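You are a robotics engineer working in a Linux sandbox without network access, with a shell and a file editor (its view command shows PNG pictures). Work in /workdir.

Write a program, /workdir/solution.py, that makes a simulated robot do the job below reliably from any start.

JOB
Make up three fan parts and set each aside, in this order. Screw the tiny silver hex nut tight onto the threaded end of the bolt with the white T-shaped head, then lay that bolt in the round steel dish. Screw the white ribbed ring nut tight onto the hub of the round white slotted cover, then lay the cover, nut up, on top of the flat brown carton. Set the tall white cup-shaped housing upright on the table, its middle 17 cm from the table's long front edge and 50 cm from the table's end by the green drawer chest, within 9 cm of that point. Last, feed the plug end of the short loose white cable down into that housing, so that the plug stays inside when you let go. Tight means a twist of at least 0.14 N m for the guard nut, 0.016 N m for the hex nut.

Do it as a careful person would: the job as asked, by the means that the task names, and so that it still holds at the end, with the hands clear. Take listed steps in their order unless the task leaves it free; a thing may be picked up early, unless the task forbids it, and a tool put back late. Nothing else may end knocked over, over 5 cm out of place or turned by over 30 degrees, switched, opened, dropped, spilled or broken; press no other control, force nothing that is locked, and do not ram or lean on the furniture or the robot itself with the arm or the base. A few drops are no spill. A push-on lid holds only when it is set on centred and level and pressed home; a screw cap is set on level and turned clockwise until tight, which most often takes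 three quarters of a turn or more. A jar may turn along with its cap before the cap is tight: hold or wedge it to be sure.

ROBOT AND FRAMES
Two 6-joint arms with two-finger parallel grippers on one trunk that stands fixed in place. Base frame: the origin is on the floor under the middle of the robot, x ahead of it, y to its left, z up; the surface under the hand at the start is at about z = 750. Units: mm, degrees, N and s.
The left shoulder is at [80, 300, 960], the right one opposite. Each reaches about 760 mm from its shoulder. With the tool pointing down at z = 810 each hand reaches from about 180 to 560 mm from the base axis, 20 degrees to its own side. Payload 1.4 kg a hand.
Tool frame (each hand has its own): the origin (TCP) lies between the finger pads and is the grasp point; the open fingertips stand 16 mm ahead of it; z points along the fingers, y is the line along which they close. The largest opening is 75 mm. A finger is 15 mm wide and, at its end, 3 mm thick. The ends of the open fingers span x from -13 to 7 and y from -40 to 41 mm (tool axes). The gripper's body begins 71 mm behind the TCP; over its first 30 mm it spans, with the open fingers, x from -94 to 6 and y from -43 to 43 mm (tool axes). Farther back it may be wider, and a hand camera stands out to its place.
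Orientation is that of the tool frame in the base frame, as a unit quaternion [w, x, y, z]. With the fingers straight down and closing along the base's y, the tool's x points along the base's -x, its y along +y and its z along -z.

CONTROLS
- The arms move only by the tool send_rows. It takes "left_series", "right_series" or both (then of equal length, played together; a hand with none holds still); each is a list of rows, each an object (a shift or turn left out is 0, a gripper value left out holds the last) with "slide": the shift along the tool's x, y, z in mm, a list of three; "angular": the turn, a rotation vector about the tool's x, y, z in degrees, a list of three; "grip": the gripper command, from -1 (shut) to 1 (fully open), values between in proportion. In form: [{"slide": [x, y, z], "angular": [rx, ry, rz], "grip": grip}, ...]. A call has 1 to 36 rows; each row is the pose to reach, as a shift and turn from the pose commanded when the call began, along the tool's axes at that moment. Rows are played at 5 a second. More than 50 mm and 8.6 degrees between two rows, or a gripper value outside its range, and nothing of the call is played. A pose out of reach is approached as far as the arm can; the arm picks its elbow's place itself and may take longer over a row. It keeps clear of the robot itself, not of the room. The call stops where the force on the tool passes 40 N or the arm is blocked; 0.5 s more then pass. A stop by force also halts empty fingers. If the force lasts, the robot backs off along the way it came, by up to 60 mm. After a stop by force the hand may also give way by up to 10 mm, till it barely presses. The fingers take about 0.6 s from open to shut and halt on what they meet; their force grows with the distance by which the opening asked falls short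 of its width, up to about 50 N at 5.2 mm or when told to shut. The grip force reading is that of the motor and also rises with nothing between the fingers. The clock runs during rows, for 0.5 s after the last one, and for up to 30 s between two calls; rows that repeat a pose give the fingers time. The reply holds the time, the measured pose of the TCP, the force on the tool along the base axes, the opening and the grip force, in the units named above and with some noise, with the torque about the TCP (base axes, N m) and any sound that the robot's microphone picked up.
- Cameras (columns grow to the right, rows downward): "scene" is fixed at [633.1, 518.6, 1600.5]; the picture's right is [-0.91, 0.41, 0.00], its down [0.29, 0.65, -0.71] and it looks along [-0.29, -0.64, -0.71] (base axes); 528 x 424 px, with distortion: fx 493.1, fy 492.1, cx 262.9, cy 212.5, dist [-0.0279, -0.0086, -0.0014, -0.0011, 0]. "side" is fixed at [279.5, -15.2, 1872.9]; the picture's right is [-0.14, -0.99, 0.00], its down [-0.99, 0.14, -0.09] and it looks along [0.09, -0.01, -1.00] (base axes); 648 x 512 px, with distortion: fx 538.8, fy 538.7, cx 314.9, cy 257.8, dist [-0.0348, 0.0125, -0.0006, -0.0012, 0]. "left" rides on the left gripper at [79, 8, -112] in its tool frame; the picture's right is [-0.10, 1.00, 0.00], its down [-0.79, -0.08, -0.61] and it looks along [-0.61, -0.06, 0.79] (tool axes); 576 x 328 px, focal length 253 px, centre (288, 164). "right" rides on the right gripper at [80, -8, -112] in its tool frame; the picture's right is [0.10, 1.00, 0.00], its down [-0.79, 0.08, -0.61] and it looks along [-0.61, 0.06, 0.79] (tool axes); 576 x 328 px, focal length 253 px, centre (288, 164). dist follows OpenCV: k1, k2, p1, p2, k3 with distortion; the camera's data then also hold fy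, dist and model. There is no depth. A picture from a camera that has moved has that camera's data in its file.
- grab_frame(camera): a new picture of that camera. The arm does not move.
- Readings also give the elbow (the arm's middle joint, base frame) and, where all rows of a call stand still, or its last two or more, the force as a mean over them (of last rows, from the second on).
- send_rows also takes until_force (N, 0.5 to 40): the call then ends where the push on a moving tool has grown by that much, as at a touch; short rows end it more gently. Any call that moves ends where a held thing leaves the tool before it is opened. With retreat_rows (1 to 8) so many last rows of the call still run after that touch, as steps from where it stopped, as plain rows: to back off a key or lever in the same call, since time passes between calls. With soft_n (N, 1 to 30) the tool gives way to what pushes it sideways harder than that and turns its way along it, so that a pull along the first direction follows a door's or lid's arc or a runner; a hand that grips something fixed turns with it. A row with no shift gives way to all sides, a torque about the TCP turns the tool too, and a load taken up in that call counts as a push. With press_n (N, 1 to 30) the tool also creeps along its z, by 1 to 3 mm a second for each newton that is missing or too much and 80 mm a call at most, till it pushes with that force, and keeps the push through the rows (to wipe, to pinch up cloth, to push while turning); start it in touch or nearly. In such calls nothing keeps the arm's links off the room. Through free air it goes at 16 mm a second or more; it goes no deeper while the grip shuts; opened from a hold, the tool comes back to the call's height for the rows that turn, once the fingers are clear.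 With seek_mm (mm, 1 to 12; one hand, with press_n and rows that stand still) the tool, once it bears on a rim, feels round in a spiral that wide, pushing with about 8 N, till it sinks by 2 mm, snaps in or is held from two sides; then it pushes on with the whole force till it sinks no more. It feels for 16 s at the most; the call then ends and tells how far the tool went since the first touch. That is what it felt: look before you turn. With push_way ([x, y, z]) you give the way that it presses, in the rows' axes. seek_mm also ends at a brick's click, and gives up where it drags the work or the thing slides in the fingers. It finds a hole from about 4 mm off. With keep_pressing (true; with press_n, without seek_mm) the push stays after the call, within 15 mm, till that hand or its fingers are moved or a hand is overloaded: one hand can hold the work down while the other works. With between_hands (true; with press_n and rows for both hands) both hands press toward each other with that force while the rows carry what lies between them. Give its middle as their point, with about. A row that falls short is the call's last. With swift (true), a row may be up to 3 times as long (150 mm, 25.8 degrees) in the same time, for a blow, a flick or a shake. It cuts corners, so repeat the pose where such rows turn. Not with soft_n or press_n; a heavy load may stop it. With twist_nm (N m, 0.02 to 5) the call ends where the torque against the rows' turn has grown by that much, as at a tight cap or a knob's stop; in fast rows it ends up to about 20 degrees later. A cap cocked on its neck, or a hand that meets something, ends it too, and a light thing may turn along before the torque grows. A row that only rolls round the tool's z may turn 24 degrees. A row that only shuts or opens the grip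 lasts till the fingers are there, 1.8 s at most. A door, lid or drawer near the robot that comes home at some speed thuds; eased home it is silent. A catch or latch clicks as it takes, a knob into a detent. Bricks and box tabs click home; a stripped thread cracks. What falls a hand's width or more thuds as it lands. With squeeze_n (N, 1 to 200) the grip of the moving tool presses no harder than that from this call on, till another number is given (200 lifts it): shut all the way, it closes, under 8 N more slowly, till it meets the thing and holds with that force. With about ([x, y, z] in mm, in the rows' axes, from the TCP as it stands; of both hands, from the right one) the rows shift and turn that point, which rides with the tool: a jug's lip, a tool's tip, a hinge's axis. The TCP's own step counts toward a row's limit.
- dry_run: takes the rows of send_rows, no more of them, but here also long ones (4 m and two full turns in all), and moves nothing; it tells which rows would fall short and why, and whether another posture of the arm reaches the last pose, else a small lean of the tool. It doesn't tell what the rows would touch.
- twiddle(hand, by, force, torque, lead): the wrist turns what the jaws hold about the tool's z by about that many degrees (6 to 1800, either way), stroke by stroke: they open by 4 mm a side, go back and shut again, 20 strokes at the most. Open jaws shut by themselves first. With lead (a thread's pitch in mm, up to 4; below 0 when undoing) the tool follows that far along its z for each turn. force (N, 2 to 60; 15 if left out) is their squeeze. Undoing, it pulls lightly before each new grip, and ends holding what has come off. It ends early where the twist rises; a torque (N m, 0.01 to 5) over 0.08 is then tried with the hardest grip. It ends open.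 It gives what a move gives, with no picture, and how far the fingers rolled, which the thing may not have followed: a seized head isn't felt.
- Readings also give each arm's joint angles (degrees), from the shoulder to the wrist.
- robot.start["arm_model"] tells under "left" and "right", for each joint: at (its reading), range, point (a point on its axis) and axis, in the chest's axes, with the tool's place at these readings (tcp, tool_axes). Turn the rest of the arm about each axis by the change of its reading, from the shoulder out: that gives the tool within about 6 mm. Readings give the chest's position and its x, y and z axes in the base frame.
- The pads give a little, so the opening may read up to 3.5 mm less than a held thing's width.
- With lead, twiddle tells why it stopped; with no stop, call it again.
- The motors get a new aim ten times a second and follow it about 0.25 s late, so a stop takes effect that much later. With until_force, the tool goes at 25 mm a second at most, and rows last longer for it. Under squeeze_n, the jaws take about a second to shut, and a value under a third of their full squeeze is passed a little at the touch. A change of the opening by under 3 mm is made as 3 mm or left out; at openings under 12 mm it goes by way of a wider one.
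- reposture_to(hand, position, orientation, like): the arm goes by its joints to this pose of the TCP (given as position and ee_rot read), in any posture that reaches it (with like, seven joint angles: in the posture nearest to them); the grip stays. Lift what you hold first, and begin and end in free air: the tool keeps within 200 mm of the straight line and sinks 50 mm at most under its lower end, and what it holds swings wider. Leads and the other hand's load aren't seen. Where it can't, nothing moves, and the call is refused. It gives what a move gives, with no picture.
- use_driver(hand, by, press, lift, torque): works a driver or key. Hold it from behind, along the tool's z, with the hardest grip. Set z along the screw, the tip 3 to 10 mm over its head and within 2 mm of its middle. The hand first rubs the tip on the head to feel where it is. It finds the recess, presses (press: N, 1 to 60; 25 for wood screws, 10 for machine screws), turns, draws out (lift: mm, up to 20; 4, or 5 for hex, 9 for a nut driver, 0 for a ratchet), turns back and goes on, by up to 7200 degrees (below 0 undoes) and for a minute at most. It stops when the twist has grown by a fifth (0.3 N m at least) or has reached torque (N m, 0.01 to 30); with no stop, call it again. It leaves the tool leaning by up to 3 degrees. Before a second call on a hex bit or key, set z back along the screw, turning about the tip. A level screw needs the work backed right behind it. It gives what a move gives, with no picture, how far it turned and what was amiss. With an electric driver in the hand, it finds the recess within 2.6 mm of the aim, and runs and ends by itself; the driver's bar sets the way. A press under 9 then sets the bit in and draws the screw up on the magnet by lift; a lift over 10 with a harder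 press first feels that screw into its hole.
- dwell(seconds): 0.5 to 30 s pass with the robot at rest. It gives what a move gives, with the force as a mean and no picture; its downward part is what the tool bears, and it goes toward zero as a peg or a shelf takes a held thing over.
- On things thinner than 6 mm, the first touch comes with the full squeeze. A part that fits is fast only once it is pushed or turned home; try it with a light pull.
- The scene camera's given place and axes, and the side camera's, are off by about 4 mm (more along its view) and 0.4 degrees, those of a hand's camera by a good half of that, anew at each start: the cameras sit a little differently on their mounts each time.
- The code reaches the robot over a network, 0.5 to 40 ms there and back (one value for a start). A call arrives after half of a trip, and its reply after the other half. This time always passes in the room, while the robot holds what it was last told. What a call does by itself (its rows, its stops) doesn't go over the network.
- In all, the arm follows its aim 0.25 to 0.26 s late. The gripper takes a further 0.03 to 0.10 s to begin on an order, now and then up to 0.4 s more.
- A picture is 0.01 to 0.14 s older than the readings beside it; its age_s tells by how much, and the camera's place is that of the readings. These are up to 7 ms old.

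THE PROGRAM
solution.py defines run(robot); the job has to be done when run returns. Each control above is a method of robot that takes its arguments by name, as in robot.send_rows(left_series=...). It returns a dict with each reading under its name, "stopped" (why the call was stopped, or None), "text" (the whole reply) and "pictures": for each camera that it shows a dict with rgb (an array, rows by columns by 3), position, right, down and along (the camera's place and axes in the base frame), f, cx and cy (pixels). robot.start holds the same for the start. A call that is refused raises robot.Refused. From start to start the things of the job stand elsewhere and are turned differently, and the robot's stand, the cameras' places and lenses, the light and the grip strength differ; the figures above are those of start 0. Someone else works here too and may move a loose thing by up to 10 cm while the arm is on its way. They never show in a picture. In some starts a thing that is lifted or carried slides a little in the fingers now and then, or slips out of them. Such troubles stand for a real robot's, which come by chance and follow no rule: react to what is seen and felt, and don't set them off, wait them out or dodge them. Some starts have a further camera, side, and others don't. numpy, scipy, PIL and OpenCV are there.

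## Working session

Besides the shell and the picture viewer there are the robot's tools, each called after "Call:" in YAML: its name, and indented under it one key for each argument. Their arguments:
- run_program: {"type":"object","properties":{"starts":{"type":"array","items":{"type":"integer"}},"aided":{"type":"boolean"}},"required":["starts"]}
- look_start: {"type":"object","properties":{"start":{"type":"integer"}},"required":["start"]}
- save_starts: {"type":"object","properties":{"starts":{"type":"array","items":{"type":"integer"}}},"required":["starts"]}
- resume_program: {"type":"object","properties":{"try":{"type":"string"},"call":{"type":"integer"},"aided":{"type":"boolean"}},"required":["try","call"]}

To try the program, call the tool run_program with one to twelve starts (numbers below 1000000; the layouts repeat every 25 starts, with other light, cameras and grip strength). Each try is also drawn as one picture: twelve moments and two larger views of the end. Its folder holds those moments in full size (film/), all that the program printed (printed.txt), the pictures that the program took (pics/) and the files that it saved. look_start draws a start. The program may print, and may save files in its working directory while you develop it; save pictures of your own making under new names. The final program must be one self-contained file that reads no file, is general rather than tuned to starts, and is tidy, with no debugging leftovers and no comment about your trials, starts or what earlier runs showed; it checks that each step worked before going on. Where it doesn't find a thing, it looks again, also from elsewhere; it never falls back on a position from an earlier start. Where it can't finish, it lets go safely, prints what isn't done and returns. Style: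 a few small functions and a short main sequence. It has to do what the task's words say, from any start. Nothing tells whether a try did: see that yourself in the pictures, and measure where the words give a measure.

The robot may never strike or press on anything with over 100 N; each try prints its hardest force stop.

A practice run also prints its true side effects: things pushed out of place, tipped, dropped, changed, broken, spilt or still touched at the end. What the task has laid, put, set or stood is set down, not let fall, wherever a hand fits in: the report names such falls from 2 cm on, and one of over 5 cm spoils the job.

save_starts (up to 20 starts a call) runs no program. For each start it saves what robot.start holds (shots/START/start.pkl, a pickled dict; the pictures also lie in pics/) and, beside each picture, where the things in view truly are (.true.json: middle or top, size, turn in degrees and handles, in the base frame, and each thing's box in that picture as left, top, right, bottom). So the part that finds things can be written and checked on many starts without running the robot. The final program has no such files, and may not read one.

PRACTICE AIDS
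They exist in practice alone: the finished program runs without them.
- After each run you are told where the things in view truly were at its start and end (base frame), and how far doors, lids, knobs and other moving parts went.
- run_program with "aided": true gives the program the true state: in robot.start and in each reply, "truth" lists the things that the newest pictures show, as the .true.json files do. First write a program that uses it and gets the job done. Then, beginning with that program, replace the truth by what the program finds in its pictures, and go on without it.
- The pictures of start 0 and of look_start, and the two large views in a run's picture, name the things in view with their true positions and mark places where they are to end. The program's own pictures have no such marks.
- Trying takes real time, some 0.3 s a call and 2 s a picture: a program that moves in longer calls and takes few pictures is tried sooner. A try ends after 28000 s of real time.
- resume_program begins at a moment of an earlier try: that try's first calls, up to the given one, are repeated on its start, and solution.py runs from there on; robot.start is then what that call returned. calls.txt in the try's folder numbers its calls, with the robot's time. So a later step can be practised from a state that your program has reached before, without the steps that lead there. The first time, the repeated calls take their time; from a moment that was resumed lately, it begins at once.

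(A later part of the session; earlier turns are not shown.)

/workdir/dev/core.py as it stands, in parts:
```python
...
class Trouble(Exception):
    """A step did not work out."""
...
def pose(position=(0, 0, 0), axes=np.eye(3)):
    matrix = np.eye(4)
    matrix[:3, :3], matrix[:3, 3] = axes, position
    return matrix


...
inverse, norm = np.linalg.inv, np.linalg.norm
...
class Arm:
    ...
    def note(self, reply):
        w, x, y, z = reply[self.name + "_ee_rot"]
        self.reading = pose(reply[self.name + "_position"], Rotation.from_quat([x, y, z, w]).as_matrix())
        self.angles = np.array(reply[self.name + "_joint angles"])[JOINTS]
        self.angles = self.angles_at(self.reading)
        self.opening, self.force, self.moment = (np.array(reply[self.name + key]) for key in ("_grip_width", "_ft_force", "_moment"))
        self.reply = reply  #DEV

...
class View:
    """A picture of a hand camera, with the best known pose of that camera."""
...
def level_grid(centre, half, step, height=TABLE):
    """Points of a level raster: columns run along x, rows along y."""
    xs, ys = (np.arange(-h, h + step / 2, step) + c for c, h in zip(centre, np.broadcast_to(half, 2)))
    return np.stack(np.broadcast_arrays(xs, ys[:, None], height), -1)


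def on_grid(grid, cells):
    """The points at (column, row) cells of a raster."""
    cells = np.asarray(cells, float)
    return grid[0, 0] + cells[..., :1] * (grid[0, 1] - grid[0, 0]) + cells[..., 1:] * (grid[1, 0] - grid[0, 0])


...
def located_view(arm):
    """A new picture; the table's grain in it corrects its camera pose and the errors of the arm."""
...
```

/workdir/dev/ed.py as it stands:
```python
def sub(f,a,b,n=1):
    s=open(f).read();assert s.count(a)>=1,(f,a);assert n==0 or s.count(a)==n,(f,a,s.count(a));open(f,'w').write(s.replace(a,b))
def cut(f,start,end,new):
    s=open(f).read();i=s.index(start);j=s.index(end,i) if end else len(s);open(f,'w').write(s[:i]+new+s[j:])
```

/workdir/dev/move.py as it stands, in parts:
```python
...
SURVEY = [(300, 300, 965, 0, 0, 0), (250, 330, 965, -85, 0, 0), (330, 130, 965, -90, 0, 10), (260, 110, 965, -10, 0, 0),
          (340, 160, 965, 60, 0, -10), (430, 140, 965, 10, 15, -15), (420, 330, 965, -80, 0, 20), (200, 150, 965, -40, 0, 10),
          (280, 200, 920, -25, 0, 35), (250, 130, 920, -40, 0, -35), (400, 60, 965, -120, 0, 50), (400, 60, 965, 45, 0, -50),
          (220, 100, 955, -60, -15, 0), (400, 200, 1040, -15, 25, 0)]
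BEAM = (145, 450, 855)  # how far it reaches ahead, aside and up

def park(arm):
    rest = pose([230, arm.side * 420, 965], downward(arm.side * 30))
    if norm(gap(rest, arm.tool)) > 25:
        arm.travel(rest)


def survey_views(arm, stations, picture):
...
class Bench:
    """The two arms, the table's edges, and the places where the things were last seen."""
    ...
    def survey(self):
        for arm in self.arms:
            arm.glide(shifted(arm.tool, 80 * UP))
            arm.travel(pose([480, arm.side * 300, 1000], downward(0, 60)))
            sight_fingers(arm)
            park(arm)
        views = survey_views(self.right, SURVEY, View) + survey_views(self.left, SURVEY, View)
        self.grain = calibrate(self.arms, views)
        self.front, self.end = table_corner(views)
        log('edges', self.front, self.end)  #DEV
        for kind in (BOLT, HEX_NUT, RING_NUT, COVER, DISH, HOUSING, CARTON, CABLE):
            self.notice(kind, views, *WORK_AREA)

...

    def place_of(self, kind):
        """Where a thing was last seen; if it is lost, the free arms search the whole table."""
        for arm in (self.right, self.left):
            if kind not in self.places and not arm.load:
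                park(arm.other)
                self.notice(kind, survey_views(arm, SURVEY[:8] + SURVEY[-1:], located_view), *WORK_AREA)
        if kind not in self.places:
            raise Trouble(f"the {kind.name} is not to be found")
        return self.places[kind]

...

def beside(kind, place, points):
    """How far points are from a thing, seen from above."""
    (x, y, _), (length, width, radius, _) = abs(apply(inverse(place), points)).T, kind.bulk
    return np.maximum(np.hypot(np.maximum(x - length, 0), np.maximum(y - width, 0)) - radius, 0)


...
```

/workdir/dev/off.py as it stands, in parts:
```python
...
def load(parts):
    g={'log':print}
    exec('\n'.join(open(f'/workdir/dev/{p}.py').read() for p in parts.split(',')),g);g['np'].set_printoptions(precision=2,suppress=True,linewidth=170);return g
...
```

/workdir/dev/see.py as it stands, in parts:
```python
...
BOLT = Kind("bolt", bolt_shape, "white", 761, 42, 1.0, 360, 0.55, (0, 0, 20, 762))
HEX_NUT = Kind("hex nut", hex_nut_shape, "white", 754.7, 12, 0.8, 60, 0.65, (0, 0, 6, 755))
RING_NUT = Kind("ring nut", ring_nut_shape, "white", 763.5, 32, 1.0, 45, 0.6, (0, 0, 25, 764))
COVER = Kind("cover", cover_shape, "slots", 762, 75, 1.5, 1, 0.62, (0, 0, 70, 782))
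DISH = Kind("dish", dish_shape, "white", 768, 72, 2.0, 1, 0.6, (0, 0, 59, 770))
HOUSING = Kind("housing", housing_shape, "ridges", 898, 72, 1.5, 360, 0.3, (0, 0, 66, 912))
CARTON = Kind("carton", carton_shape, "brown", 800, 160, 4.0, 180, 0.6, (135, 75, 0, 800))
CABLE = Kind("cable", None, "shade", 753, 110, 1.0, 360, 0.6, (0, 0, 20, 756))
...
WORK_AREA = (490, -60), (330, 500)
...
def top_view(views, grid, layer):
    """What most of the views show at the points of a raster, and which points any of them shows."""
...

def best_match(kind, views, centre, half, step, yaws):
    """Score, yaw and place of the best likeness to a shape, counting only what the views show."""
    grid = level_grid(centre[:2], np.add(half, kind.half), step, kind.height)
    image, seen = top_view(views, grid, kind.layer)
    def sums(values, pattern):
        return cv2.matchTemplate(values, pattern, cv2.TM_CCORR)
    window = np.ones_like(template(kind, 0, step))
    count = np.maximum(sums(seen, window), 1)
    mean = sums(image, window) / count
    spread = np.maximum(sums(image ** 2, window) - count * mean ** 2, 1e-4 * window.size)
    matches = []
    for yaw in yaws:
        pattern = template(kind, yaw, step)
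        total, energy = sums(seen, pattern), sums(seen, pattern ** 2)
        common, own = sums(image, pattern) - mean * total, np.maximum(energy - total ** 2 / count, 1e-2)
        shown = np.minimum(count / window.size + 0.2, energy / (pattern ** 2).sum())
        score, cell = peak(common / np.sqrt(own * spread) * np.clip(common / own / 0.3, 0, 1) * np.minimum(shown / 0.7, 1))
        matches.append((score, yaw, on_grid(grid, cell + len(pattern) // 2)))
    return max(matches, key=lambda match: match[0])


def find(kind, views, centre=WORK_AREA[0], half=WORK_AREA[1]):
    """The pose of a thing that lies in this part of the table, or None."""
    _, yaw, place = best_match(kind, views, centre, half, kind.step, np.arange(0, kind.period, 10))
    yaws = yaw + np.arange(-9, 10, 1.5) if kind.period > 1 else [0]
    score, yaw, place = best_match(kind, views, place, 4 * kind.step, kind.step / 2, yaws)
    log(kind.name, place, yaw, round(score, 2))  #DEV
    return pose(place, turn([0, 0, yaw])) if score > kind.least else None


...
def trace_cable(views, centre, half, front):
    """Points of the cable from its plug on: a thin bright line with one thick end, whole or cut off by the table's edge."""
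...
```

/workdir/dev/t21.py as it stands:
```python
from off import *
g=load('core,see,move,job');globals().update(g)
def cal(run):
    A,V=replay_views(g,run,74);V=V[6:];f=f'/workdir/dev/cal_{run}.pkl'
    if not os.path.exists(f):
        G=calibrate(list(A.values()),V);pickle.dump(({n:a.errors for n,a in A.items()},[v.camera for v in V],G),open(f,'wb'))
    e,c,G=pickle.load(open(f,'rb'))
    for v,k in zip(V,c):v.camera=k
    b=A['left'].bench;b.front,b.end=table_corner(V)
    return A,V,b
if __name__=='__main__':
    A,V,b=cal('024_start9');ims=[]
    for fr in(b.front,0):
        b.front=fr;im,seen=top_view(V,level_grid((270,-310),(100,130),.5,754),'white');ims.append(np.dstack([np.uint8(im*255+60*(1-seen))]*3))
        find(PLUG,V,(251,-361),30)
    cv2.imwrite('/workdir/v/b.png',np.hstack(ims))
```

Call:
run_program:
  starts: [101,108,111,113,116,122]
  aided: true

```text
start 101: the program ran to its end; ended at 481 s after 258 calls; force stops 0; side effects: none; picture: runs/028_start101/film.png
truly, at the start (base frame, mm): wing bolt middle [310.0, 91.0, 755.0], turned 0.0 degrees; steel screw dish top [570.0, 50.0, 751.0], turned -90.0 degrees; front cover middle [359.0, -120.0, 765.0], turned -180.0 degrees; flat carton middle [350.0, 240.0, 775.0], turned 0.0 degrees; motor cowl middle [546.0, -172.0, 831.0], turned -150.0 degrees; table's front leaf top [310.0, 20.0, 750.0], turned -90.0 degrees; cable plug middle [337.0, -399.0, 753.0], turned 43.0 degrees; white cable middle [401.0, -324.0, 752.0]; insulating tape middle [490.0, 360.0, 759.0], turned -90.0 degrees; pliers middle [301.0, 412.0, 758.0], turned 0.0 degrees; crank wheel middle [309.0, -482.0, 785.0], turned to 0.0 degrees (shut 0.0, open 360.0); fan motor middle [313.0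, -523.0, 789.0], turned -90.0 degrees; paint brush middle [560.0, 455.0, 757.0], turned 7.0 degrees; swing knob middle [617.0, -439.0, 758.0], turned -113.0 degrees; red motor lead middle [288.0, -556.0, 758.0]; white motor lead middle [280.0, -554.0, 762.0]
truly, at the end (base frame, mm): wing bolt middle [340.0, 74.0, 755.0], turned 50.0 degrees; steel screw dish top [570.0, 50.0, 751.0], turned -90.0 degrees; front cover middle [359.0, -120.0, 765.0], turned -180.0 degrees; flat carton middle [350.0, 240.0, 775.0], turned 0.0 degrees; motor cowl middle [546.0, -172.0, 831.0], turned -150.0 degrees; table's front leaf top [310.0, 20.0, 750.0], turned -90.0 degrees; cable plug middle [337.0, -399.0, 753.0], turned 43.0 degrees; crank wheel middle [309.0, -482.0, 785.0], turned to 0.0 degrees (shut 0.0, open 360.0); pliers middle [301.0, 412.0, 758.0], turned 0.0 degrees; fan motor middle [313.0, -523.0, 789.0], turned -90.0 degrees; white motor lead middle [280.0, -554.0, 762.0]; yellow motor lead middle [278.0, -553.0, 758.0]; red motor lead middle [288.0, -556.0, 758.0]; blue motor lead middle [280.0, -559.0, 754.0]; white cable middle [401.0, -324.0, 752.0]; motor shaft middle [350.0, -634.0, 789.0], turned to -0.1 degrees (shut 0.0, open 360.0)
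truly, parts that move: crank wheel turns from 0 (shut) to 360 (open) degrees: 0 at the start, 0 to 0 on the way, 0 at the end; motor shaft turns from 0 (shut) to 360 (open) degrees: -0.1 at the start, -0.1 to -0.1 on the way, -0.1 at the end
fit_hex_nut: there is no room to put the nut on
fit_hex_nut: there is no room to put the nut on
fit_hex_nut: there is no room to put the nut on
fit_hex_nut: there is no room to put the nut on
Not done: screw the hex nut onto the bolt; lay the bolt in the dish; screw the ring nut onto the cover; lay the cover on the carton; stand the housing at its place; feed the plug into the housing

start 108: the program ran to its end; ended at 965 s after 443 calls; force stops 0; side effects: none; picture: runs/028_start108/film.png
truly, at the start (base frame, mm): wing bolt middle [410.0, 141.0, 755.0], turned 0.0 degrees; steel screw dish top [654.0, 30.0, 751.0], turned 180.0 degrees; front cover middle [439.0, -122.0, 765.0], turned -78.0 degrees; flat carton middle [406.0, 274.0, 775.0], turned 2.0 degrees; motor cowl middle [646.0, -122.0, 831.0], turned -150.0 degrees; table's front leaf top [410.0, 70.0, 750.0], turned -90.0 degrees; cable plug middle [301.0, -159.0, 753.0], turned -64.0 degrees; white cable middle [354.0, -242.0, 752.0]; crank wheel middle [409.0, -432.0, 785.0], turned to 0.0 degrees (shut 0.0, open 360.0); pliers middle [401.0, 462.0, 758.0], turned 0.0 degrees; fan motor middle [413.0, -473.0, 789.0], turned -90.0 degrees; white motor lead middle [380.0, -504.0, 762.0]; yellow motor lead middle [378.0, -503.0, 758.0]; red motor lead middle [388.0, -506.0, 758.0]; blue motor lead middle [380.0, -509.0, 754.0]; insulating tape middle [590.0, 410.0, 759.0], turned -90.0 degrees
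truly, at the end (base frame, mm): wing bolt middle [646.0, 31.0, 758.0], turned 62.0 degrees; steel screw dish top [654.0, 30.0, 751.0], turned 180.0 degrees; front cover middle [476.0, 251.0, 814.0], turned -70.0 degrees; flat carton middle [495.0, 259.0, 775.0], turned 2.0 degrees; motor cowl middle [451.0, 44.0, 831.0], turned -133.0 degrees; table's front leaf top [410.0, 70.0, 750.0], turned -90.0 degrees; cable plug middle [389.0, 4.0, 753.0], turned -36.0 degrees; crank wheel middle [409.0, -432.0, 785.0], turned to 0.0 degrees (shut 0.0, open 360.0); pliers middle [401.0, 462.0, 758.0], turned 0.0 degrees; white motor lead middle [380.0, -504.0, 762.0]; yellow motor lead middle [378.0, -503.0, 758.0]; fan motor middle [413.0, -473.0, 789.0], turned -90.0 degrees; motor shaft middle [450.0, -584.0, 789.0], turned to -0.1 degrees (shut 0.0, open 360.0); guard nut middle [475.0, 256.0, 827.0], turned 170.0 degrees; insulating tape middle [590.0, 410.0, 759.0], turned -90.0 degrees
truly, parts that move: crank wheel turns from 0 (shut) to 360 (open) degrees: 0 at the start, 0 to 0 on the way, 0 at the end; motor shaft turns from 0 (shut) to 360 (open) degrees: -0.1 at the start, -0.1 to -0.1 on the way, -0.1 at the end
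The job is done.

start 111: the program ran to its end; ended at 912 s after 400 calls; force stops 0; side effects: none; picture: runs/028_start111/film.png
truly, at the start (base frame, mm): wing bolt middle [360.0, 91.0, 755.0], turned 0.0 degrees; steel screw dish top [678.0, -16.0, 751.0], turned 4.0 degrees; front cover middle [388.0, -142.0, 765.0], turned -70.0 degrees; flat carton middle [400.0, 240.0, 775.0], turned 0.0 degrees; motor cowl middle [596.0, -172.0, 831.0], turned -150.0 degrees; table's front leaf top [360.0, 20.0, 750.0], turned -90.0 degrees; cable plug middle [430.0, -287.0, 753.0], turned 72.0 degrees; pliers middle [351.0, 412.0, 758.0], turned 0.0 degrees; white cable middle [488.0, -212.0, 752.0]; insulating tape middle [540.0, 360.0, 759.0], turned -90.0 degrees; crank wheel middle [359.0, -482.0, 785.0], turned to 0.0 degrees (shut 0.0, open 360.0); fan motor middle [363.0, -523.0, 789.0], turned -90.0 degrees; yellow motor lead middle [328.0, -553.0, 758.0]; paint brush middle [610.0, 455.0, 757.0], turned 7.0 degrees; hex nut middle [360.0, -20.0, 753.0], turned -90.0 degrees; guard nut middle [440.0, 0.0, 757.0], turned -90.0 degrees
truly, at the end (base frame, mm): wing bolt middle [428.0, -124.0, 772.0], turned -125.0 degrees; steel screw dish top [678.0, -16.0, 751.0], turned 4.0 degrees; front cover middle [427.0, -121.0, 765.0], turned -173.0 degrees; flat carton middle [400.0, 240.0, 775.0], turned 0.0 degrees; motor cowl middle [596.0, -172.0, 831.0], turned -150.0 degrees; table's front leaf top [360.0, 20.0, 750.0], turned -90.0 degrees; cable plug middle [430.0, -287.0, 753.0], turned 72.0 degrees; crank wheel middle [359.0, -482.0, 785.0], turned to 0.0 degrees (shut 0.0, open 360.0); pliers middle [351.0, 412.0, 758.0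], turned 0.0 degrees; white motor lead middle [330.0, -554.0, 762.0]; fan motor middle [363.0, -523.0, 789.0], turned -90.0 degrees; yellow motor lead middle [328.0, -553.0, 758.0]; blue motor lead middle [330.0, -559.0, 754.0]; insulating tape middle [540.0, 360.0, 759.0], turned -90.0 degrees; white cable middle [488.0, -212.0, 752.0]; hex nut middle [427.0, -124.0, 754.0], turned -10.0 degrees
truly, parts that move: crank wheel turns from 0 (shut) to 360 (open) degrees: 0 at the start, 0 to 0 on the way, 0 at the end
fit_ring_nut: the ring nut did not catch
fit_ring_nut: the ring nut did not catch
fit_ring_nut: the ring nut did not catch
fit_ring_nut: the ring nut did not catch
Not done: screw the ring nut onto the cover; lay the cover on the carton; stand the housing at its place; feed the plug into the housing

start 113: the program ran to its end; ended at 891 s after 419 calls; force stops 0; side effects: none; picture: runs/028_start113/film.png
truly, at the start (base frame, mm): wing bolt middle [360.0, 41.0, 755.0], turned 0.0 degrees; steel screw dish top [620.0, 0.0, 751.0], turned -90.0 degrees; front cover middle [361.0, -186.0, 765.0], turned 157.0 degrees; flat carton middle [400.0, 190.0, 775.0], turned 0.0 degrees; motor cowl middle [596.0, -222.0, 831.0], turned -150.0 degrees; table's front leaf top [360.0, -30.0, 750.0], turned -90.0 degrees; cable plug middle [420.0, -360.0, 753.0], turned 52.0 degrees; pliers middle [351.0, 362.0, 758.0], turned 0.0 degrees; white cable middle [472.0, -276.0, 752.0]; insulating tape middle [540.0, 310.0, 759.0], turned -90.0 degrees; crank wheel middle [359.0, -532.0, 785.0], turned to 0.0 degrees (shut 0.0, open 360.0); hex nut middle [360.0, -70.0, 753.0], turned -90.0 degrees; paint brush middle [610.0, 405.0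, 757.0], turned 7.0 degrees; guard nut middle [440.0, -50.0, 757.0], turned -90.0 degrees; fan motor middle [363.0, -573.0, 789.0], turned -90.0 degrees; swing knob middle [667.0, -489.0, 758.0], turned -113.0 degrees
truly, at the end (base frame, mm): wing bolt middle [614.0, 2.0, 757.0], turned 62.0 degrees; steel screw dish top [620.0, 0.0, 751.0], turned -90.0 degrees; front cover middle [394.0, 190.0, 815.0], turned 127.0 degrees; flat carton middle [400.0, 190.0, 775.0], turned 0.0 degrees; motor cowl middle [404.0, -53.0, 831.0], turned -123.0 degrees; table's front leaf top [360.0, -30.0, 750.0], turned -90.0 degrees; cable plug middle [406.0, -55.0, 771.0], turned -160.0 degrees; pliers middle [351.0, 362.0, 758.0], turned 0.0 degrees; crank wheel middle [359.0, -532.0, 785.0], turned to 0.0 degrees (shut 0.0, open 360.0); fan motor middle [363.0, -573.0, 789.0], turned -90.0 degrees; white motor lead middle [330.0, -604.0, 762.0]; yellow motor lead middle [328.0, -603.0, 758.0]; red motor lead middle [338.0, -606.0, 758.0]; blue motor lead middle [330.0, -609.0, 754.0]; guard nut middle [397.0, 186.0, 828.0], turned -120.0 degrees; motor shaft middle [400.0, -684.0, 789.0], turned to -0.1 degrees (shut 0.0, open 360.0)
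truly, parts that move: crank wheel turns from 0 (shut) to 360 (open) degrees: 0 at the start, 0 to 0 on the way, 0 at the end; motor shaft turns from 0 (shut) to 360 (open) degrees: -0.1 at the start, -0.1 to -0.1 on the way, -0.1 at the end
The job is done.

start 116: the program ran to its end; ended at 1257 s after 572 calls; force stops 0; side effects: none; picture: runs/028_start116/film.png
truly, at the start (base frame, mm): wing bolt middle [410.0, 141.0, 755.0], turned 0.0 degrees; steel screw dish top [670.0, 100.0, 751.0], turned -90.0 degrees; front cover middle [387.0, -105.0, 765.0], turned 59.0 degrees; flat carton middle [450.0, 290.0, 775.0], turned 0.0 degrees; motor cowl middle [646.0, -122.0, 831.0], turned -150.0 degrees; table's front leaf top [410.0, 70.0, 750.0], turned -90.0 degrees; cable plug middle [443.0, -277.0, 753.0], turned 27.0 degrees; crank wheel middle [409.0, -432.0, 785.0], turned to 0.0 degrees (shut 0.0, open 360.0); pliers middle [401.0, 462.0, 758.0], turned 0.0 degrees; white cable middle [525.0, -222.0, 752.0]; fan motor middle [413.0, -473.0, 789.0], turned -90.0 degrees; white motor lead middle [380.0, -504.0, 762.0]; yellow motor lead middle [378.0, -503.0, 758.0]; red motor lead middle [388.0, -506.0, 758.0]; blue motor lead middle [380.0, -509.0, 754.0]; insulating tape middle [590.0, 410.0, 759.0], turned -90.0 degrees
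truly, at the end (base frame, mm): wing bolt middle [664.0, 98.0, 757.0], turned 67.0 degrees; steel screw dish top [670.0, 100.0, 751.0], turned -90.0 degrees; front cover middle [440.0, 293.0, 815.0], turned 66.0 degrees; flat carton middle [450.0, 290.0, 775.0], turned 0.0 degrees; motor cowl middle [466.0, 47.0, 831.0], turned -126.0 degrees; table's front leaf top [410.0, 70.0, 750.0], turned -90.0 degrees; cable plug middle [450.0, 56.0, 774.0], turned -104.0 degrees; crank wheel middle [409.0, -432.0, 785.0], turned to 0.0 degrees (shut 0.0, open 360.0); pliers middle [401.0, 462.0, 758.0], turned 0.0 degrees; white motor lead middle [380.0, -504.0, 762.0]; yellow motor lead middle [378.0, -503.0, 758.0]; blue motor lead middle [380.0, -509.0, 754.0]; guard nut middle [438.0, 288.0, 828.0], turned 115.0 degrees; fan motor middle [413.0, -473.0, 789.0], turned -90.0 degrees; motor shaft middle [450.0, -584.0, 789.0], turned to -0.1 degrees (shut 0.0, open 360.0); insulating tape middle [590.0, 410.0, 759.0], turned -90.0 degrees
truly, parts that move: crank wheel turns from 0 (shut) to 360 (open) degrees: 0 at the start, 0 to 0 on the way, 0 at the end; motor shaft turns from 0 (shut) to 360 (open) degrees: -0.1 at the start, -0.1 to -0.1 on the way, -0.1 at the end
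feed_cable: the cable has slipped from the fingers
feed_cable: the cable is not to be found
feed_cable: the cable is not to be found
feed_cable: the cable is not to be found
Not done: feed the plug into the housing

start 122: the program ran to its end; ended at 459 s after 254 calls; force stops 0; side effects: none; picture: runs/028_start122/film.png
truly, at the start (base frame, mm): wing bolt middle [310.0, 41.0, 755.0], turned 0.0 degrees; steel screw dish top [570.0, 0.0, 751.0], turned -90.0 degrees; front cover middle [280.0, -222.0, 765.0], turned 93.0 degrees; flat carton middle [350.0, 190.0, 775.0], turned 0.0 degrees; motor cowl middle [546.0, -222.0, 831.0], turned -150.0 degrees; table's front leaf top [310.0, -30.0, 750.0], turned -90.0 degrees; cable plug middle [295.0, -436.0, 753.0], turned 129.0 degrees; insulating tape middle [490.0, 310.0, 759.0], turned -90.0 degrees; pliers middle [301.0, 362.0, 758.0], turned 0.0 degrees; white cable middle [225.0, -367.0, 752.0]; paint brush middle [560.0, 405.0, 757.0], turned 7.0 degrees; crank wheel middle [309.0, -532.0, 785.0], turned to 0.0 degrees (shut 0.0, open 360.0); hex nut middle [310.0, -70.0, 753.0], turned -90.0 degrees; guard nut middle [390.0, -50.0, 757.0], turned -90.0 degrees; fan motor middle [313.0, -573.0, 789.0], turned -90.0 degrees; swing knob middle [617.0, -489.0, 758.0], turned -113.0 degrees
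truly, at the end (base frame, mm): wing bolt middle [388.0, 28.0, 755.0], turned 49.0 degrees; steel screw dish top [570.0, 0.0, 751.0], turned -90.0 degrees; front cover middle [280.0, -222.0, 765.0], turned 93.0 degrees; flat carton middle [350.0, 190.0, 775.0], turned 0.0 degrees; motor cowl middle [546.0, -222.0, 831.0], turned -150.0 degrees; table's front leaf top [310.0, -30.0, 750.0], turned -90.0 degrees; cable plug middle [295.0, -436.0, 753.0], turned 129.0 degrees; white cable middle [225.0, -367.0, 752.0]; crank wheel middle [309.0, -532.0, 785.0], turned to 0.0 degrees (shut 0.0, open 360.0); pliers middle [301.0, 362.0, 758.0], turned 0.0 degrees; fan motor middle [313.0, -573.0, 789.0], turned -90.0 degrees; white motor lead middle [280.0, -604.0, 762.0]; yellow motor lead middle [278.0, -603.0, 758.0]; red motor lead middle [288.0, -606.0, 758.0]; blue motor lead middle [280.0, -609.0, 754.0]; motor shaft middle [350.0, -684.0, 789.0], turned to -0.1 degrees (shut 0.0, open 360.0)
truly, parts that move: crank wheel turns from 0 (shut) to 360 (open) degrees: 0 at the start, 0 to 0 on the way, 0 at the end; motor shaft turns from 0 (shut) to 360 (open) degrees: -0.1 at the start, -0.1 to -0.1 on the way, -0.1 at the end
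fit_hex_nut: the bolt does not keep its place
fit_hex_nut: there is no room to put the nut on
fit_hex_nut: there is no room to put the nut on
fit_hex_nut: there is no room to put the nut on
Not done: screw the hex nut onto the bolt; lay the bolt in the dish; screw the ring nut onto the cover; lay the cover on the carton; stand the housing at its place; feed the plug into the housing
```

```bash
cd /workdir/runs; f(){ grep -v "located\|     " $1/out.txt | cut -c1-190; }; f 028_start111 | head -14; echo ...; f 028_start111 | grep -A12 "done"; echo; echo 108;  f 028_start108 | tail -22; echo 116; f 028_start116 | grep -B12 -m1 "slipped"; echo 122;  f 028_start122 | sed -n 11,26p
```

```text
[74 125s] edges 229.0 489.0
[74 125s] bolt [347.64 102.26 761.  ] 267.0 0.96
[74 125s] hex nut [347.42 -22.96 754.7 ] 56.0 0.95
[74 125s] ring nut [426.26  -4.18 763.5 ] 0.0 0.86
[74 125s] cover [ 371.33 -138.58  762.  ] 0 0.91
[74 125s] dish [ 369.12 -139.55  768.  ] 0 0.88
[74 125s] housing [ 583.34 -174.44  898.  ] 211.5 0.61
[74 125s] carton [382.08 232.98 800.  ] 0.0 0.92
[74 125s] line 40 [ 406.14 -301.57  753.  ] [ 537.1  -188.18  753.  ] 12.0 [5.42 5.65]
[76 157s] bolt [348.77 101.68 761.  ] 268.5 0.85
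[80 166s] landed [-1.35 -0.04  0.62]
[81 168s] holding bolt 31.6
[85 180s] hex nut [347.38 -23.02 754.7 ] 7.5 0.94
[89 189s] landed [-0.66 -1.06 -3.08]
...
[238 548s] done ([321.0, -135.0, 906.0], -87.0, 24) ([318.0, -128.0, 891.0], 30.0, 24)
[241 555s] dish [ 369.35 -136.12  768.  ] 0 0.78
[243 560s] set down bolt [ -0.79   5.6  -11.55   1.18   0.69   0.24] [ 1.6 -3.3  6.5]
[248 567s] dish [ 371.12 -138.04  768.  ] 0 0.74
[249 567s] contrast 2.2917973995208736
[253 577s] housing [ 584.36 -173.04  898.  ] 220.0 0.63
[255 580s] cover [ 372.27 -140.71  762.  ] 0 0.84
[257 584s] ring nut [425.36  -5.09 763.5 ] 0.0 0.8
[261 593s] landed [-1.41 -1.17 -1.42]
[262 595s] holding ring nut 45.0
[263 595s] ring nut [426.66  -3.81 763.5 ] -1.5 0.69
[266 601s] cover [ 376.19 -146.24  762.  ] 0 0.8
[270 615s] above [-1.17  0.28 -8.99] [-1.8 -1.   0.4] 0.02 ([391.0, -143.0, 796.0], -29.0, 1) ([386.0, -143.0, 765.0], -71.0, 0)

108
[370 814s] cover [ 431.94 -117.64  762.  ] 0 0.74
[375 827s] landed [-1.24  0.62 -2.71]
[376 829s] holding cover 44.2
[380 839s] set down cover [-2.32  0.16  0.93  0.06  0.32 -0.04] [-0.1 -0.1  2.4]
[385 846s] cover [466.39 250.01 812.  ] 0 0.81
[388 854s] housing [ 636.23 -122.86  898.  ] 215.5 0.55
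[390 857s] housing [ 638.96 -124.31  898.  ] 204.5 0.47
[395 870s] landed [ 2.18 -0.02 -1.7 ]
[396 872s] holding housing 4.5
[400 882s] set down housing [ 1.43 -1.21  1.09 -0.2  -0.18  0.06] [-0.3  0.4  2.6]
[405 889s] housing [440.75  39.87 898.  ] 231.5 0.47
[407 892s] housing [440.96  40.47 898.  ] 234.5 0.48
[410 896s] line 41 [ 285.25 -143.39  753.  ] [ 365.25 -312.38  753.  ] 11.7 [5.75 6.01]
[412 900s] cable there [-2 -1  0  1  2]
[415 908s] landed [-1.38 -1.24 -1.65]
[416 910s] holding cable 2.2
[426 923s] plug tip 654 [514.96 -95.73 947.56] [ 423.88 -166.72 1102.56] ([427.0, -121.0, 963.0], -69.0, 90)
[429 927s] over 40 [ 440.96   40.47 1102.  ] ([368.0, -19.0, 962.0], -52.0, 91) ([448.0, 40.0, 831.0], -132.0, 0)
[429 927s] housing [437.63  39.7  898.  ] 221.5 0.58
[431 938s] low [426.61  15.4  892.16] 2.2 ([351.0, -47.0, 853.0], 37.0, 47)
[435 947s] housing [444.44  44.12 898.  ] 233.0 0.46
[442 959s] end ([389.0, 4.0, 753.0], -36.0, 178) ([451.0, 44.0, 831.0], -133.0, 0)
116
[387 849s] holding housing 4.2
[391 858s] set down housing [ 0.71 -2.09 -2.43 -0.79  0.64 -0.42] [-0.8  0.6  3.9]
[396 865s] housing [466.32  46.74 898.  ] 241.5 0.56
[398 868s] housing [466.92  47.43 898.  ] 227.0 0.56
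[400 872s] line 42 [ 426.87 -285.55  753.  ] [ 596.84 -198.86  753.  ] 10.2 [4.86 5.04]
[402 876s] cable there [-2 -1  0  1  2]
[405 884s] landed [-0.95 -0.61 -3.21]
[406 886s] holding cable 1.1
[416 900s] plug tip 1377 [ 421.61 -114.91  947.13] [ 438.58 -163.25 1102.13] ([424.0, -121.0, 957.0], -52.0, 91)
[419 904s] over 46 [ 466.92   47.43 1102.  ] ([469.0, 43.0, 958.0], -32.0, 91) ([466.0, 47.0, 831.0], -125.0, 0)
[419 904s] housing [465.14  46.81 898.  ] 235.5 0.36
[421 913s] low [474.82  37.92 902.21] 0.8 ([457.0, 72.0, 774.0], 57.0, 62)
[421 913s] TROUBLE feed_cable the cable has slipped from the fingers
122
[76 154s] bolt [343.08 112.91 761.  ] 88.5 0.63
[84 157s] bolt [302.97  54.71 761.  ] 271.5 0.7
[86 159s] bolt [344.57 112.96 761.  ] 88.5 0.62
[88 162s] bolt [303.05  54.57 761.  ] 271.5 0.7
[90 165s] bolt [345.58 113.11 761.  ] 88.5 0.61
[92 167s] bolt [302.89  54.31 761.  ] 273.0 0.69
[94 170s] bolt [347.4  113.18 761.  ] 88.5 0.62
[94 170s] TROUBLE fit_hex_nut the bolt does not keep its place
[104 189s] bolt [302.71  54.54 761.  ] 273.0 0.65
[106 192s] bolt [302.6   55.07 761.  ] 270.0 0.65
[110 201s] landed [-0.7   0.75 -0.08]
[111 203s] holding bolt 31.8
[115 212s] set down bolt [-2.78  3.78  0.66  0.44  0.37  0.29] [ 0.3 -1.8  2.6]
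[120 219s] bolt [347.09  50.64 761.  ] 320.0 0.92
[124 228s] landed [-0.85  0.36 -1.16]
[125 230s] holding bolt 31.8
```

```bash
cd /workdir/dev; python3 pics.py 028_start108:420,423,426,429 028_start122:76,84 028_start116:410,416 cols=2 crop=0,0,576,230
```

```text
(no output)
```

View /workdir/v/a.png

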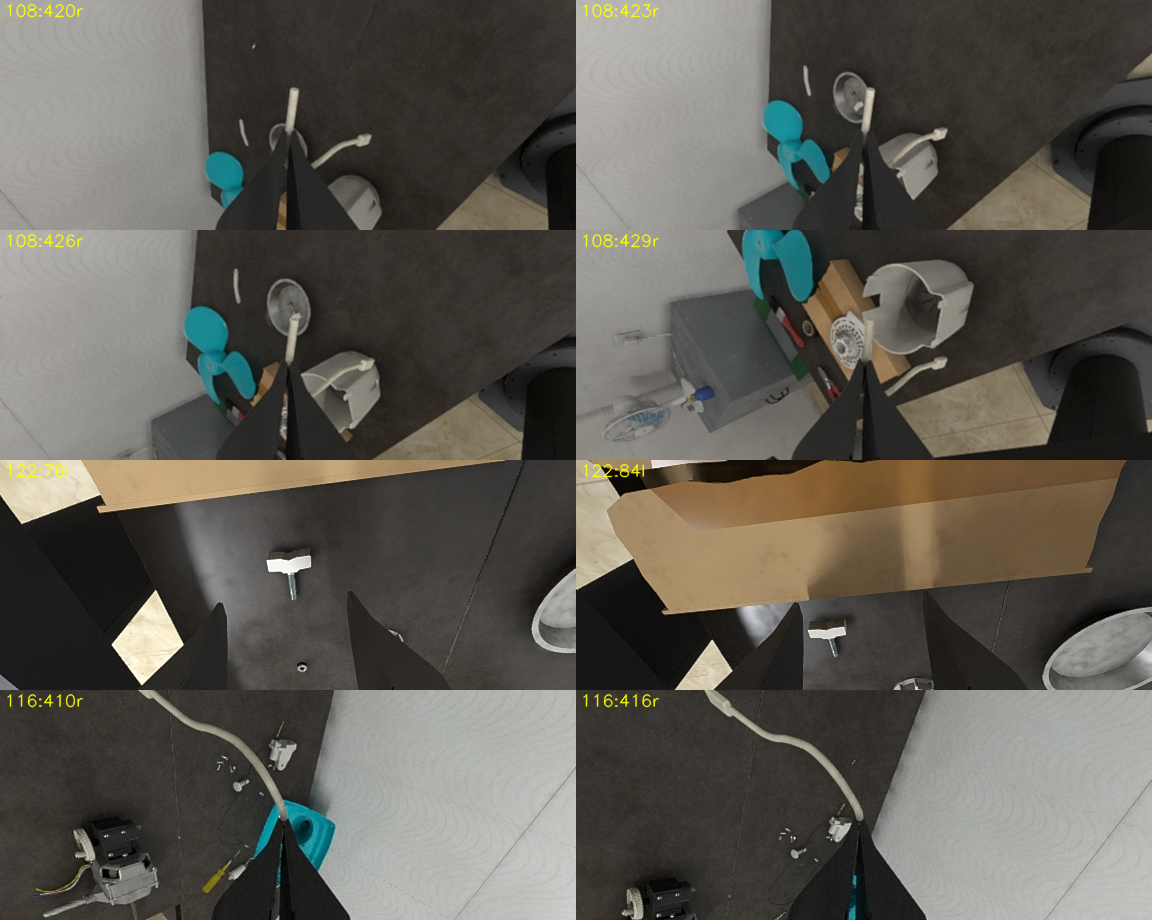

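```bash
cd /workdir/dev; python3 pics.py 028_start108:435-443 028_start113:-3 cols=2 crop=88,0,488,230 zoom=1.3
```

```text
(no output)
```

View /workdir/v/a.png

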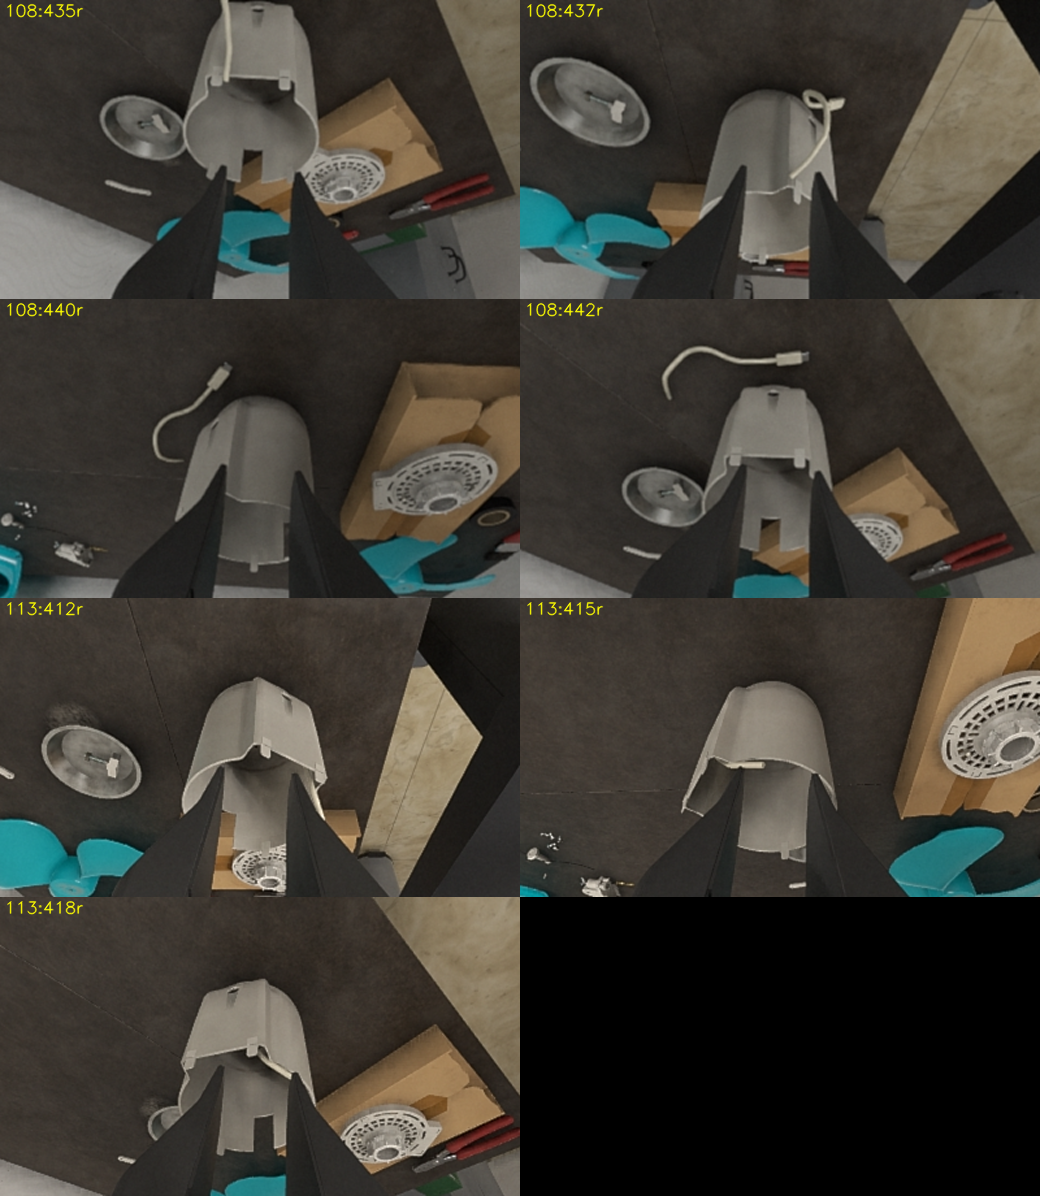

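```bash
cd /workdir/dev; python3 - <<'E'
from ed import *
sub('see.py','''def best_match(kind, views, centre, half, step, yaws):''','''def best_match(kind, views, centre, half, step, yaws, doubt=None):''')
sub('see.py','''    matches = []
    for yaw in yaws:''','''    matches, border = [], len(window) // 2
    penalty = np.float32(doubt(grid[border:-border, border:-border].reshape(-1, 3)).reshape(count.shape) if doubt else 0)
    for yaw in yaws:''')
sub('see.py','''np.minimum(shown / 0.7, 1))
        matches.append((score, yaw, on_grid(grid, cell + len(pattern) // 2)))''','''np.minimum(shown / 0.7, 1) - penalty)
        matches.append((score, yaw, on_grid(grid, cell + border)))''')
sub('see.py','''def find(kind, views, centre=WORK_AREA[0], half=WORK_AREA[1]):
    """The pose of a thing that lies in this part of the table, or None."""
    _, yaw, place = best_match(kind, views, centre, half, kind.step, np.arange(0, kind.period, 10))''','''def find(kind, views, centre, half, doubt=None):
    """The pose of a thing that lies in this part of the table, or None. `doubt` marks down the scores of unlikely points."""
    _, yaw, place = best_match(kind, views, centre, half, kind.step, np.arange(0, kind.period, 10), doubt)''')
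cut('move.py','    def place_of(self','def beside','''    def search(self, arm, kind):
        """Look for a thing all over this arm's half of the table."""
        park(arm.other)
        return self.notice(kind, survey_views(arm, SURVEY[:8] + SURVEY[-1:], located_view), *WORK_AREA)

    def place_of(self, kind):
        """Where a thing was last seen; if it is lost, the free arms search for it."""
        if kind not in self.places and not any(self.search(arm, kind) for arm in (self.right, self.left) if not arm.load):
            raise Trouble(f"the {kind.name} is not to be found")
        return self.places[kind]

    def notice(self, kind, views, centre, half=125):
        """Note where the views show a thing: not where a bigger one stands, and rather where it was than elsewhere."""
        def doubt(points):
            taken = [beside(other, self.places[other], points) < 8 for other in SEARCH_ORDER[:min(SEARCH_ORDER.index(kind), 3)]
                     if other in self.places]
            moved = norm(points[:, :2] - self.places[kind][:2, 3], axis=1) > 12 * kind.step if kind in self.places else 0
            return sum(taken, np.zeros(len(points))) + 0.12 * moved
        if kind is CABLE:
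            self.cable = trace_cable(views, centre, half, self.front)
            place = pose(self.cable.mean(0)) if len(self.cable) else None
        else:
            place = find(kind, views, centre, half, doubt)
        if place is not None:
            self.places[kind] = place
        return place is not None


''')
sub('move.py','for kind in (BOLT, HEX_NUT, RING_NUT, COVER, DISH, HOUSING, CARTON, CABLE):','for kind in SEARCH_ORDER:')
sub('move.py','BEAM = (145','SEARCH_ORDER = [CARTON, HOUSING, COVER, DISH, RING_NUT, BOLT, HEX_NUT, CABLE]\nBEAM = (145')
E
cat > t31.py <<'E'
from t21 import *
def bench(run):
    A,V,b0=cal(run);e,c,G=pickle.load(open(f'cal_{run}.pkl','rb'))
    b=Bench.__new__(Bench);b.robot=b0.robot;b.places={};b.front,b.end=b0.front,b0.end;b.cable=np.zeros((0,3));b.grain=G;b.arms=b.left,b.right=A['left'],A['right'];b.hex_turned=b.ring_turned=None
    for a in b.arms:a.bench=b;a.errors=e[a.name];a.fixes=[(v.angles,v.camera) for v in V if v.arm is a]
    for k in SEARCH_ORDER:b.notice(k,V,*WORK_AREA)
    return b,V
def view_at(b,run,call,locate=True):
    st,calls=pickle.load(open(f'/workdir/runs/{run}/rec.pkl','rb'))
    d=[c[2] for c in calls[:call] if 'time' in c[2]][-1]
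    for a in b.arms:a.note(d)
    b.robot.grab_frame=lambda camera:calls[call-1][2];a=getattr(b,calls[call-1][1]['camera'])
    return located_view(a) if locate else View(a)
if __name__=='__main__':
    b,V=bench('028_start111');print(V[-1].truth['steel screw dish'])
    b,V=bench('028_start122');v=view_at(b,'028_start122',76);p=b.places[BOLT][:3,3]
    for L in('white','shade'):find(BOLT._replace(layer=L),[v],p,10)
    b.notice(BOLT,[v],p)
    grid=level_grid(p[:2],60,.3,761);cv2.imwrite('/workdir/v/a.png',np.uint8(np.hstack([top_view([v],grid,'white')[0]*255,np.exp(top_view([v],grid,'shade')[0]).clip(0,255)])))
E
python3 t31.py
```

```text
carton [381.37 233.33 800.  ] 0.0 0.92
housing [ 582.56 -173.32  898.  ] 211.5 0.61
cover [ 371.02 -137.92  762.  ] 0 0.92
dish [661.98 -21.52 768.  ] 0 0.87
ring nut [425.72  -3.6  763.5 ] 0.0 0.86
bolt [347.1  102.61 761.  ] 267.0 0.96
hex nut [347.02 -22.48 754.7 ] 57.5 0.95
line 40 [ 406.   -300.57  753.  ] [ 536.94 -187.98  753.  ] 11.9 [5.43 5.52]
{'name': 'steel screw dish', 'top': [678.0, -16.0, 751.0], 'size': [64.0, 64.0], 'yaw': 4.0}
carton [337.   187.42 800.  ] 0.0 0.91
housing [ 541.17 -217.58  898.  ] 207.0 0.72
cover [ 274.21 -225.19  762.  ] 0 0.89
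dish [561.27   0.51 768.  ] 0 0.91
ring nut [381.38 -50.33 763.5 ] 0.0 0.87
bolt [301.66  55.11 761.  ] 268.5 0.93
hex nut [303.05 -69.86 754.7 ] 7.5 0.98
line 31 [ 191.36 -344.07  753.  ] [ 299.32 -440.05  753.  ] 4.7 [5.23 6.41]
line 31 [ 299.32 -440.05  753.  ] [ 191.36 -344.07  753.  ] 10.3 [4.91 5.21]
located 106 [-0.78  1.57  0.29  0.12  0.06  0.11]
bolt [302.71  54.93 761.  ] 270.0 0.59
bolt [302.47  55.   761.  ] 270.0 0.66
bolt [302.71  54.93 761.  ] 270.0 0.59
```

View /workdir/v/a.png

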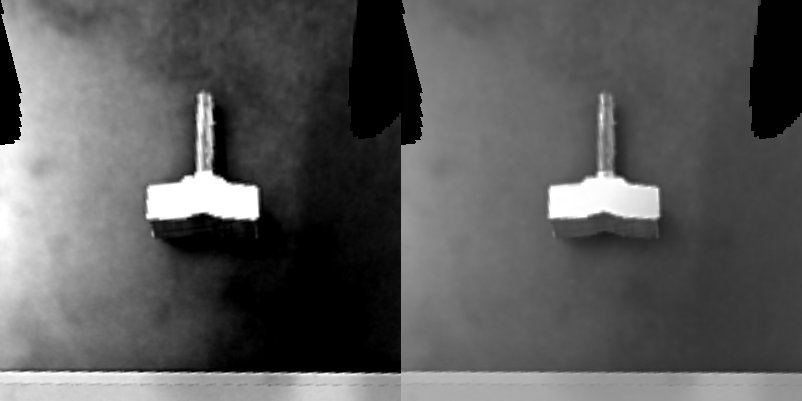

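```bash
cd /workdir/dev; cat > t32.py <<'E'
from t31 import *
import re,glob
g['log']=lambda *a:None
orig=g['top_view']
def variant(size):
    def tv(views,grid,layer):
        im,seen=orig(views,grid,'shade');n=int(size/(grid[0,1,0]-grid[0,0,0]))|1
        th=cv2.morphologyEx(np.where(seen,im,im.max()),cv2.MORPH_TOPHAT,np.ones((n,n)))
        return np.float32(np.clip(np.expm1(th)/2,0,1)*seen),seen
    return tv
def scores(kind,views,p,half,centre):
    out=[]
    for tv in(orig,variant({'bolt':30,'hex nut':22,'ring nut':56}[kind.name])):
        g['top_view']=tv
        s,y,q=best_match(kind,views,p,10,kind.step,np.arange(0,kind.period,10));s,y,q=best_match(kind,views,q,4*kind.step,kind.step/2,y+np.arange(-9,10,1.5))
        big=[k for k in(CARTON,HOUSING,COVER,DISH) if k in b.places][:3]
        f=best_match(kind,views,centre,half,kind.step,np.arange(0,kind.period,10),lambda P:(norm(P[:,:2]-q[:2],axis=1)<25)*1.+sum(beside(k,b.places[k],P)<8 for k in big))
        out.append(f'{s:.2f}/{f[0]:.2f} {q[:2].round(1)}')
    g['top_view']=orig;return '  |  '.join(out)
for run in sys.argv[1:]:
    b,V=bench(run);L=open(f'/workdir/runs/{run}/out.txt').read()
    for kind in(BOLT,HEX_NUT,RING_NUT):
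        p=b.places[kind][:3,3];print(run,kind.name[:4],'surv',scores(kind,V,p,WORK_AREA[1],WORK_AREA[0]))
        for m in [m for m in re.findall(r'\[(\d+) \d+s\] '+kind.name+r' \[',L) if int(m)>74][:1]:
            print(run,kind.name[:4],m.rjust(4),scores(kind,[view_at(b,run,int(m))],p,125,p))
E
python3 t32.py 028_start122 028_start101 028_start108 028_start113 028_start116 025_start19 025_start14 024_start0 | sort -k2,2 -s
```

```text
028_start122 bolt surv 0.93/0.79 [301.7  55.1]  |  0.95/0.74 [302.1  55.1]
028_start122 bolt   76 0.59/0.46 [302.7  54.9]  |  0.94/0.40 [302.5  55.3]
028_start101 bolt surv 0.96/0.78 [301.7 106.6]  |  0.96/0.78 [301.6 106.7]
028_start101 bolt   76 0.79/0.43 [302.2 106.3]  |  0.95/0.36 [302.  106.5]
028_start108 bolt surv 0.95/0.80 [401.2 152.4]  |  0.90/0.81 [400.9 152.3]
028_start108 bolt   76 0.68/0.36 [401.7 151.5]  |  0.95/0.57 [401.9 151.7]
028_start113 bolt surv 0.96/0.79 [350.6  58.7]  |  0.95/0.79 [350.8  58.8]
028_start113 bolt   76 0.79/0.38 [351.6  58.4]  |  0.95/0.33 [351.5  58.6]
028_start116 bolt surv 0.95/0.84 [407.6 151.8]  |  0.95/0.83 [407.6 151.8]
028_start116 bolt   76 0.82/0.42 [408.4 151. ]  |  0.95/0.31 [408.5 151.2]
025_start19 bolt surv 0.95/0.79 [378.3 104.7]  |  0.95/0.80 [378.5 104.6]
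025_start19 bolt   76 0.77/0.34 [379.5 104.4]  |  0.95/0.30 [379.3 104.6]
025_start14 bolt surv 0.95/0.75 [357.9 158. ]  |  0.95/0.76 [358.1 158. ]
025_start14 bolt   76 0.85/0.40 [359.1 157.3]  |  0.96/0.29 [359.  157.5]
024_start0 bolt surv 0.94/0.78 [287.4  52. ]  |  0.96/0.81 [287.7  52.1]
024_start0 bolt   77 0.63/0.54 [288.1  51.7]  |  0.94/0.40 [288.2  52. ]
028_start122 hex  surv 0.98/0.78 [303.  -69.9]  |  0.96/0.74 [303.  -69.9]
028_start122 hex   132 0.92/0.42 [303.  -69.9]  |  0.46/0.41 [303.1 -69.9]
028_start101 hex  surv 0.99/0.62 [302.9 -18.4]  |  0.97/0.69 [302.9 -18.5]
028_start101 hex    88 0.91/0.43 [302.6 -18.4]  |  0.47/0.42 [302.7 -18.4]
028_start108 hex  surv 0.94/0.69 [400.9  27.3]  |  0.93/0.79 [401.   27.3]
028_start108 hex    85 0.94/0.46 [400.8  27.2]  |  0.76/0.47 [400.8  27.2]
028_start113 hex  surv 0.98/0.65 [352.3 -66.7]  |  0.94/0.73 [352.2 -66.7]
028_start113 hex    85 0.93/0.46 [352.1 -66.7]  |  0.62/0.46 [352.2 -66.6]
028_start116 hex  surv 0.96/0.62 [408.5  26.6]  |  0.95/0.68 [408.5  26.6]
028_start116 hex    85 0.91/0.44 [408.6  26.3]  |  0.51/0.40 [408.5  26.5]
025_start19 hex  surv 0.96/0.75 [378.5 -20.3]  |  0.96/0.77 [378.5 -20.3]
025_start19 hex    85 0.94/0.45 [378.4 -20.1]  |  0.70/0.46 [378.4 -20.1]
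025_start14 hex  surv 0.96/0.68 [359.3  32.3]  |  0.96/0.74 [359.3  32.3]
025_start14 hex    85 0.89/0.43 [359.2  32.1]  |  0.47/0.45 [359.3  32.2]
024_start0 hex  surv 0.99/0.74 [287.8 -72.9]  |  0.94/0.74 [287.8 -73. ]
024_start0 hex    86 0.90/0.42 [287.9 -73.1]  |  0.36/0.43 [287.9 -73. ]
028_start122 ring surv 0.87/0.48 [381.4 -50.3]  |  0.80/0.59 [381.2 -50.6]
028_start101 ring surv 0.86/0.41 [381.3   1.5]  |  0.82/0.64 [381.4   1.6]
028_start108 ring surv 0.81/0.47 [479.3  45.9]  |  0.79/0.75 [479.4  46. ]
028_start108 ring  255 0.82/0.16 [477.1  44.4]  |  0.79/0.31 [476.5  44.1]
028_start113 ring surv 0.86/0.49 [431.  -46.7]  |  0.80/0.70 [431.  -46.6]
028_start113 ring  252 0.80/0.13 [429.  -48.5]  |  0.54/0.40 [428.9 -49.7]
028_start116 ring surv 0.82/0.48 [487.   46.1]  |  0.79/0.50 [487.2  46.2]
028_start116 ring  253 0.81/0.13 [485.   44.4]  |  0.76/0.34 [484.3  44.2]
025_start19 ring surv 0.87/0.44 [457.2  -1.1]  |  0.82/0.66 [457.2  -1.2]
025_start14 ring surv 0.83/0.45 [437.7  52.1]  |  0.81/0.59 [437.9  52.2]
024_start0 ring surv 0.86/0.48 [366.2 -53.9]  |  0.80/0.58 [366.2 -53.7]
```

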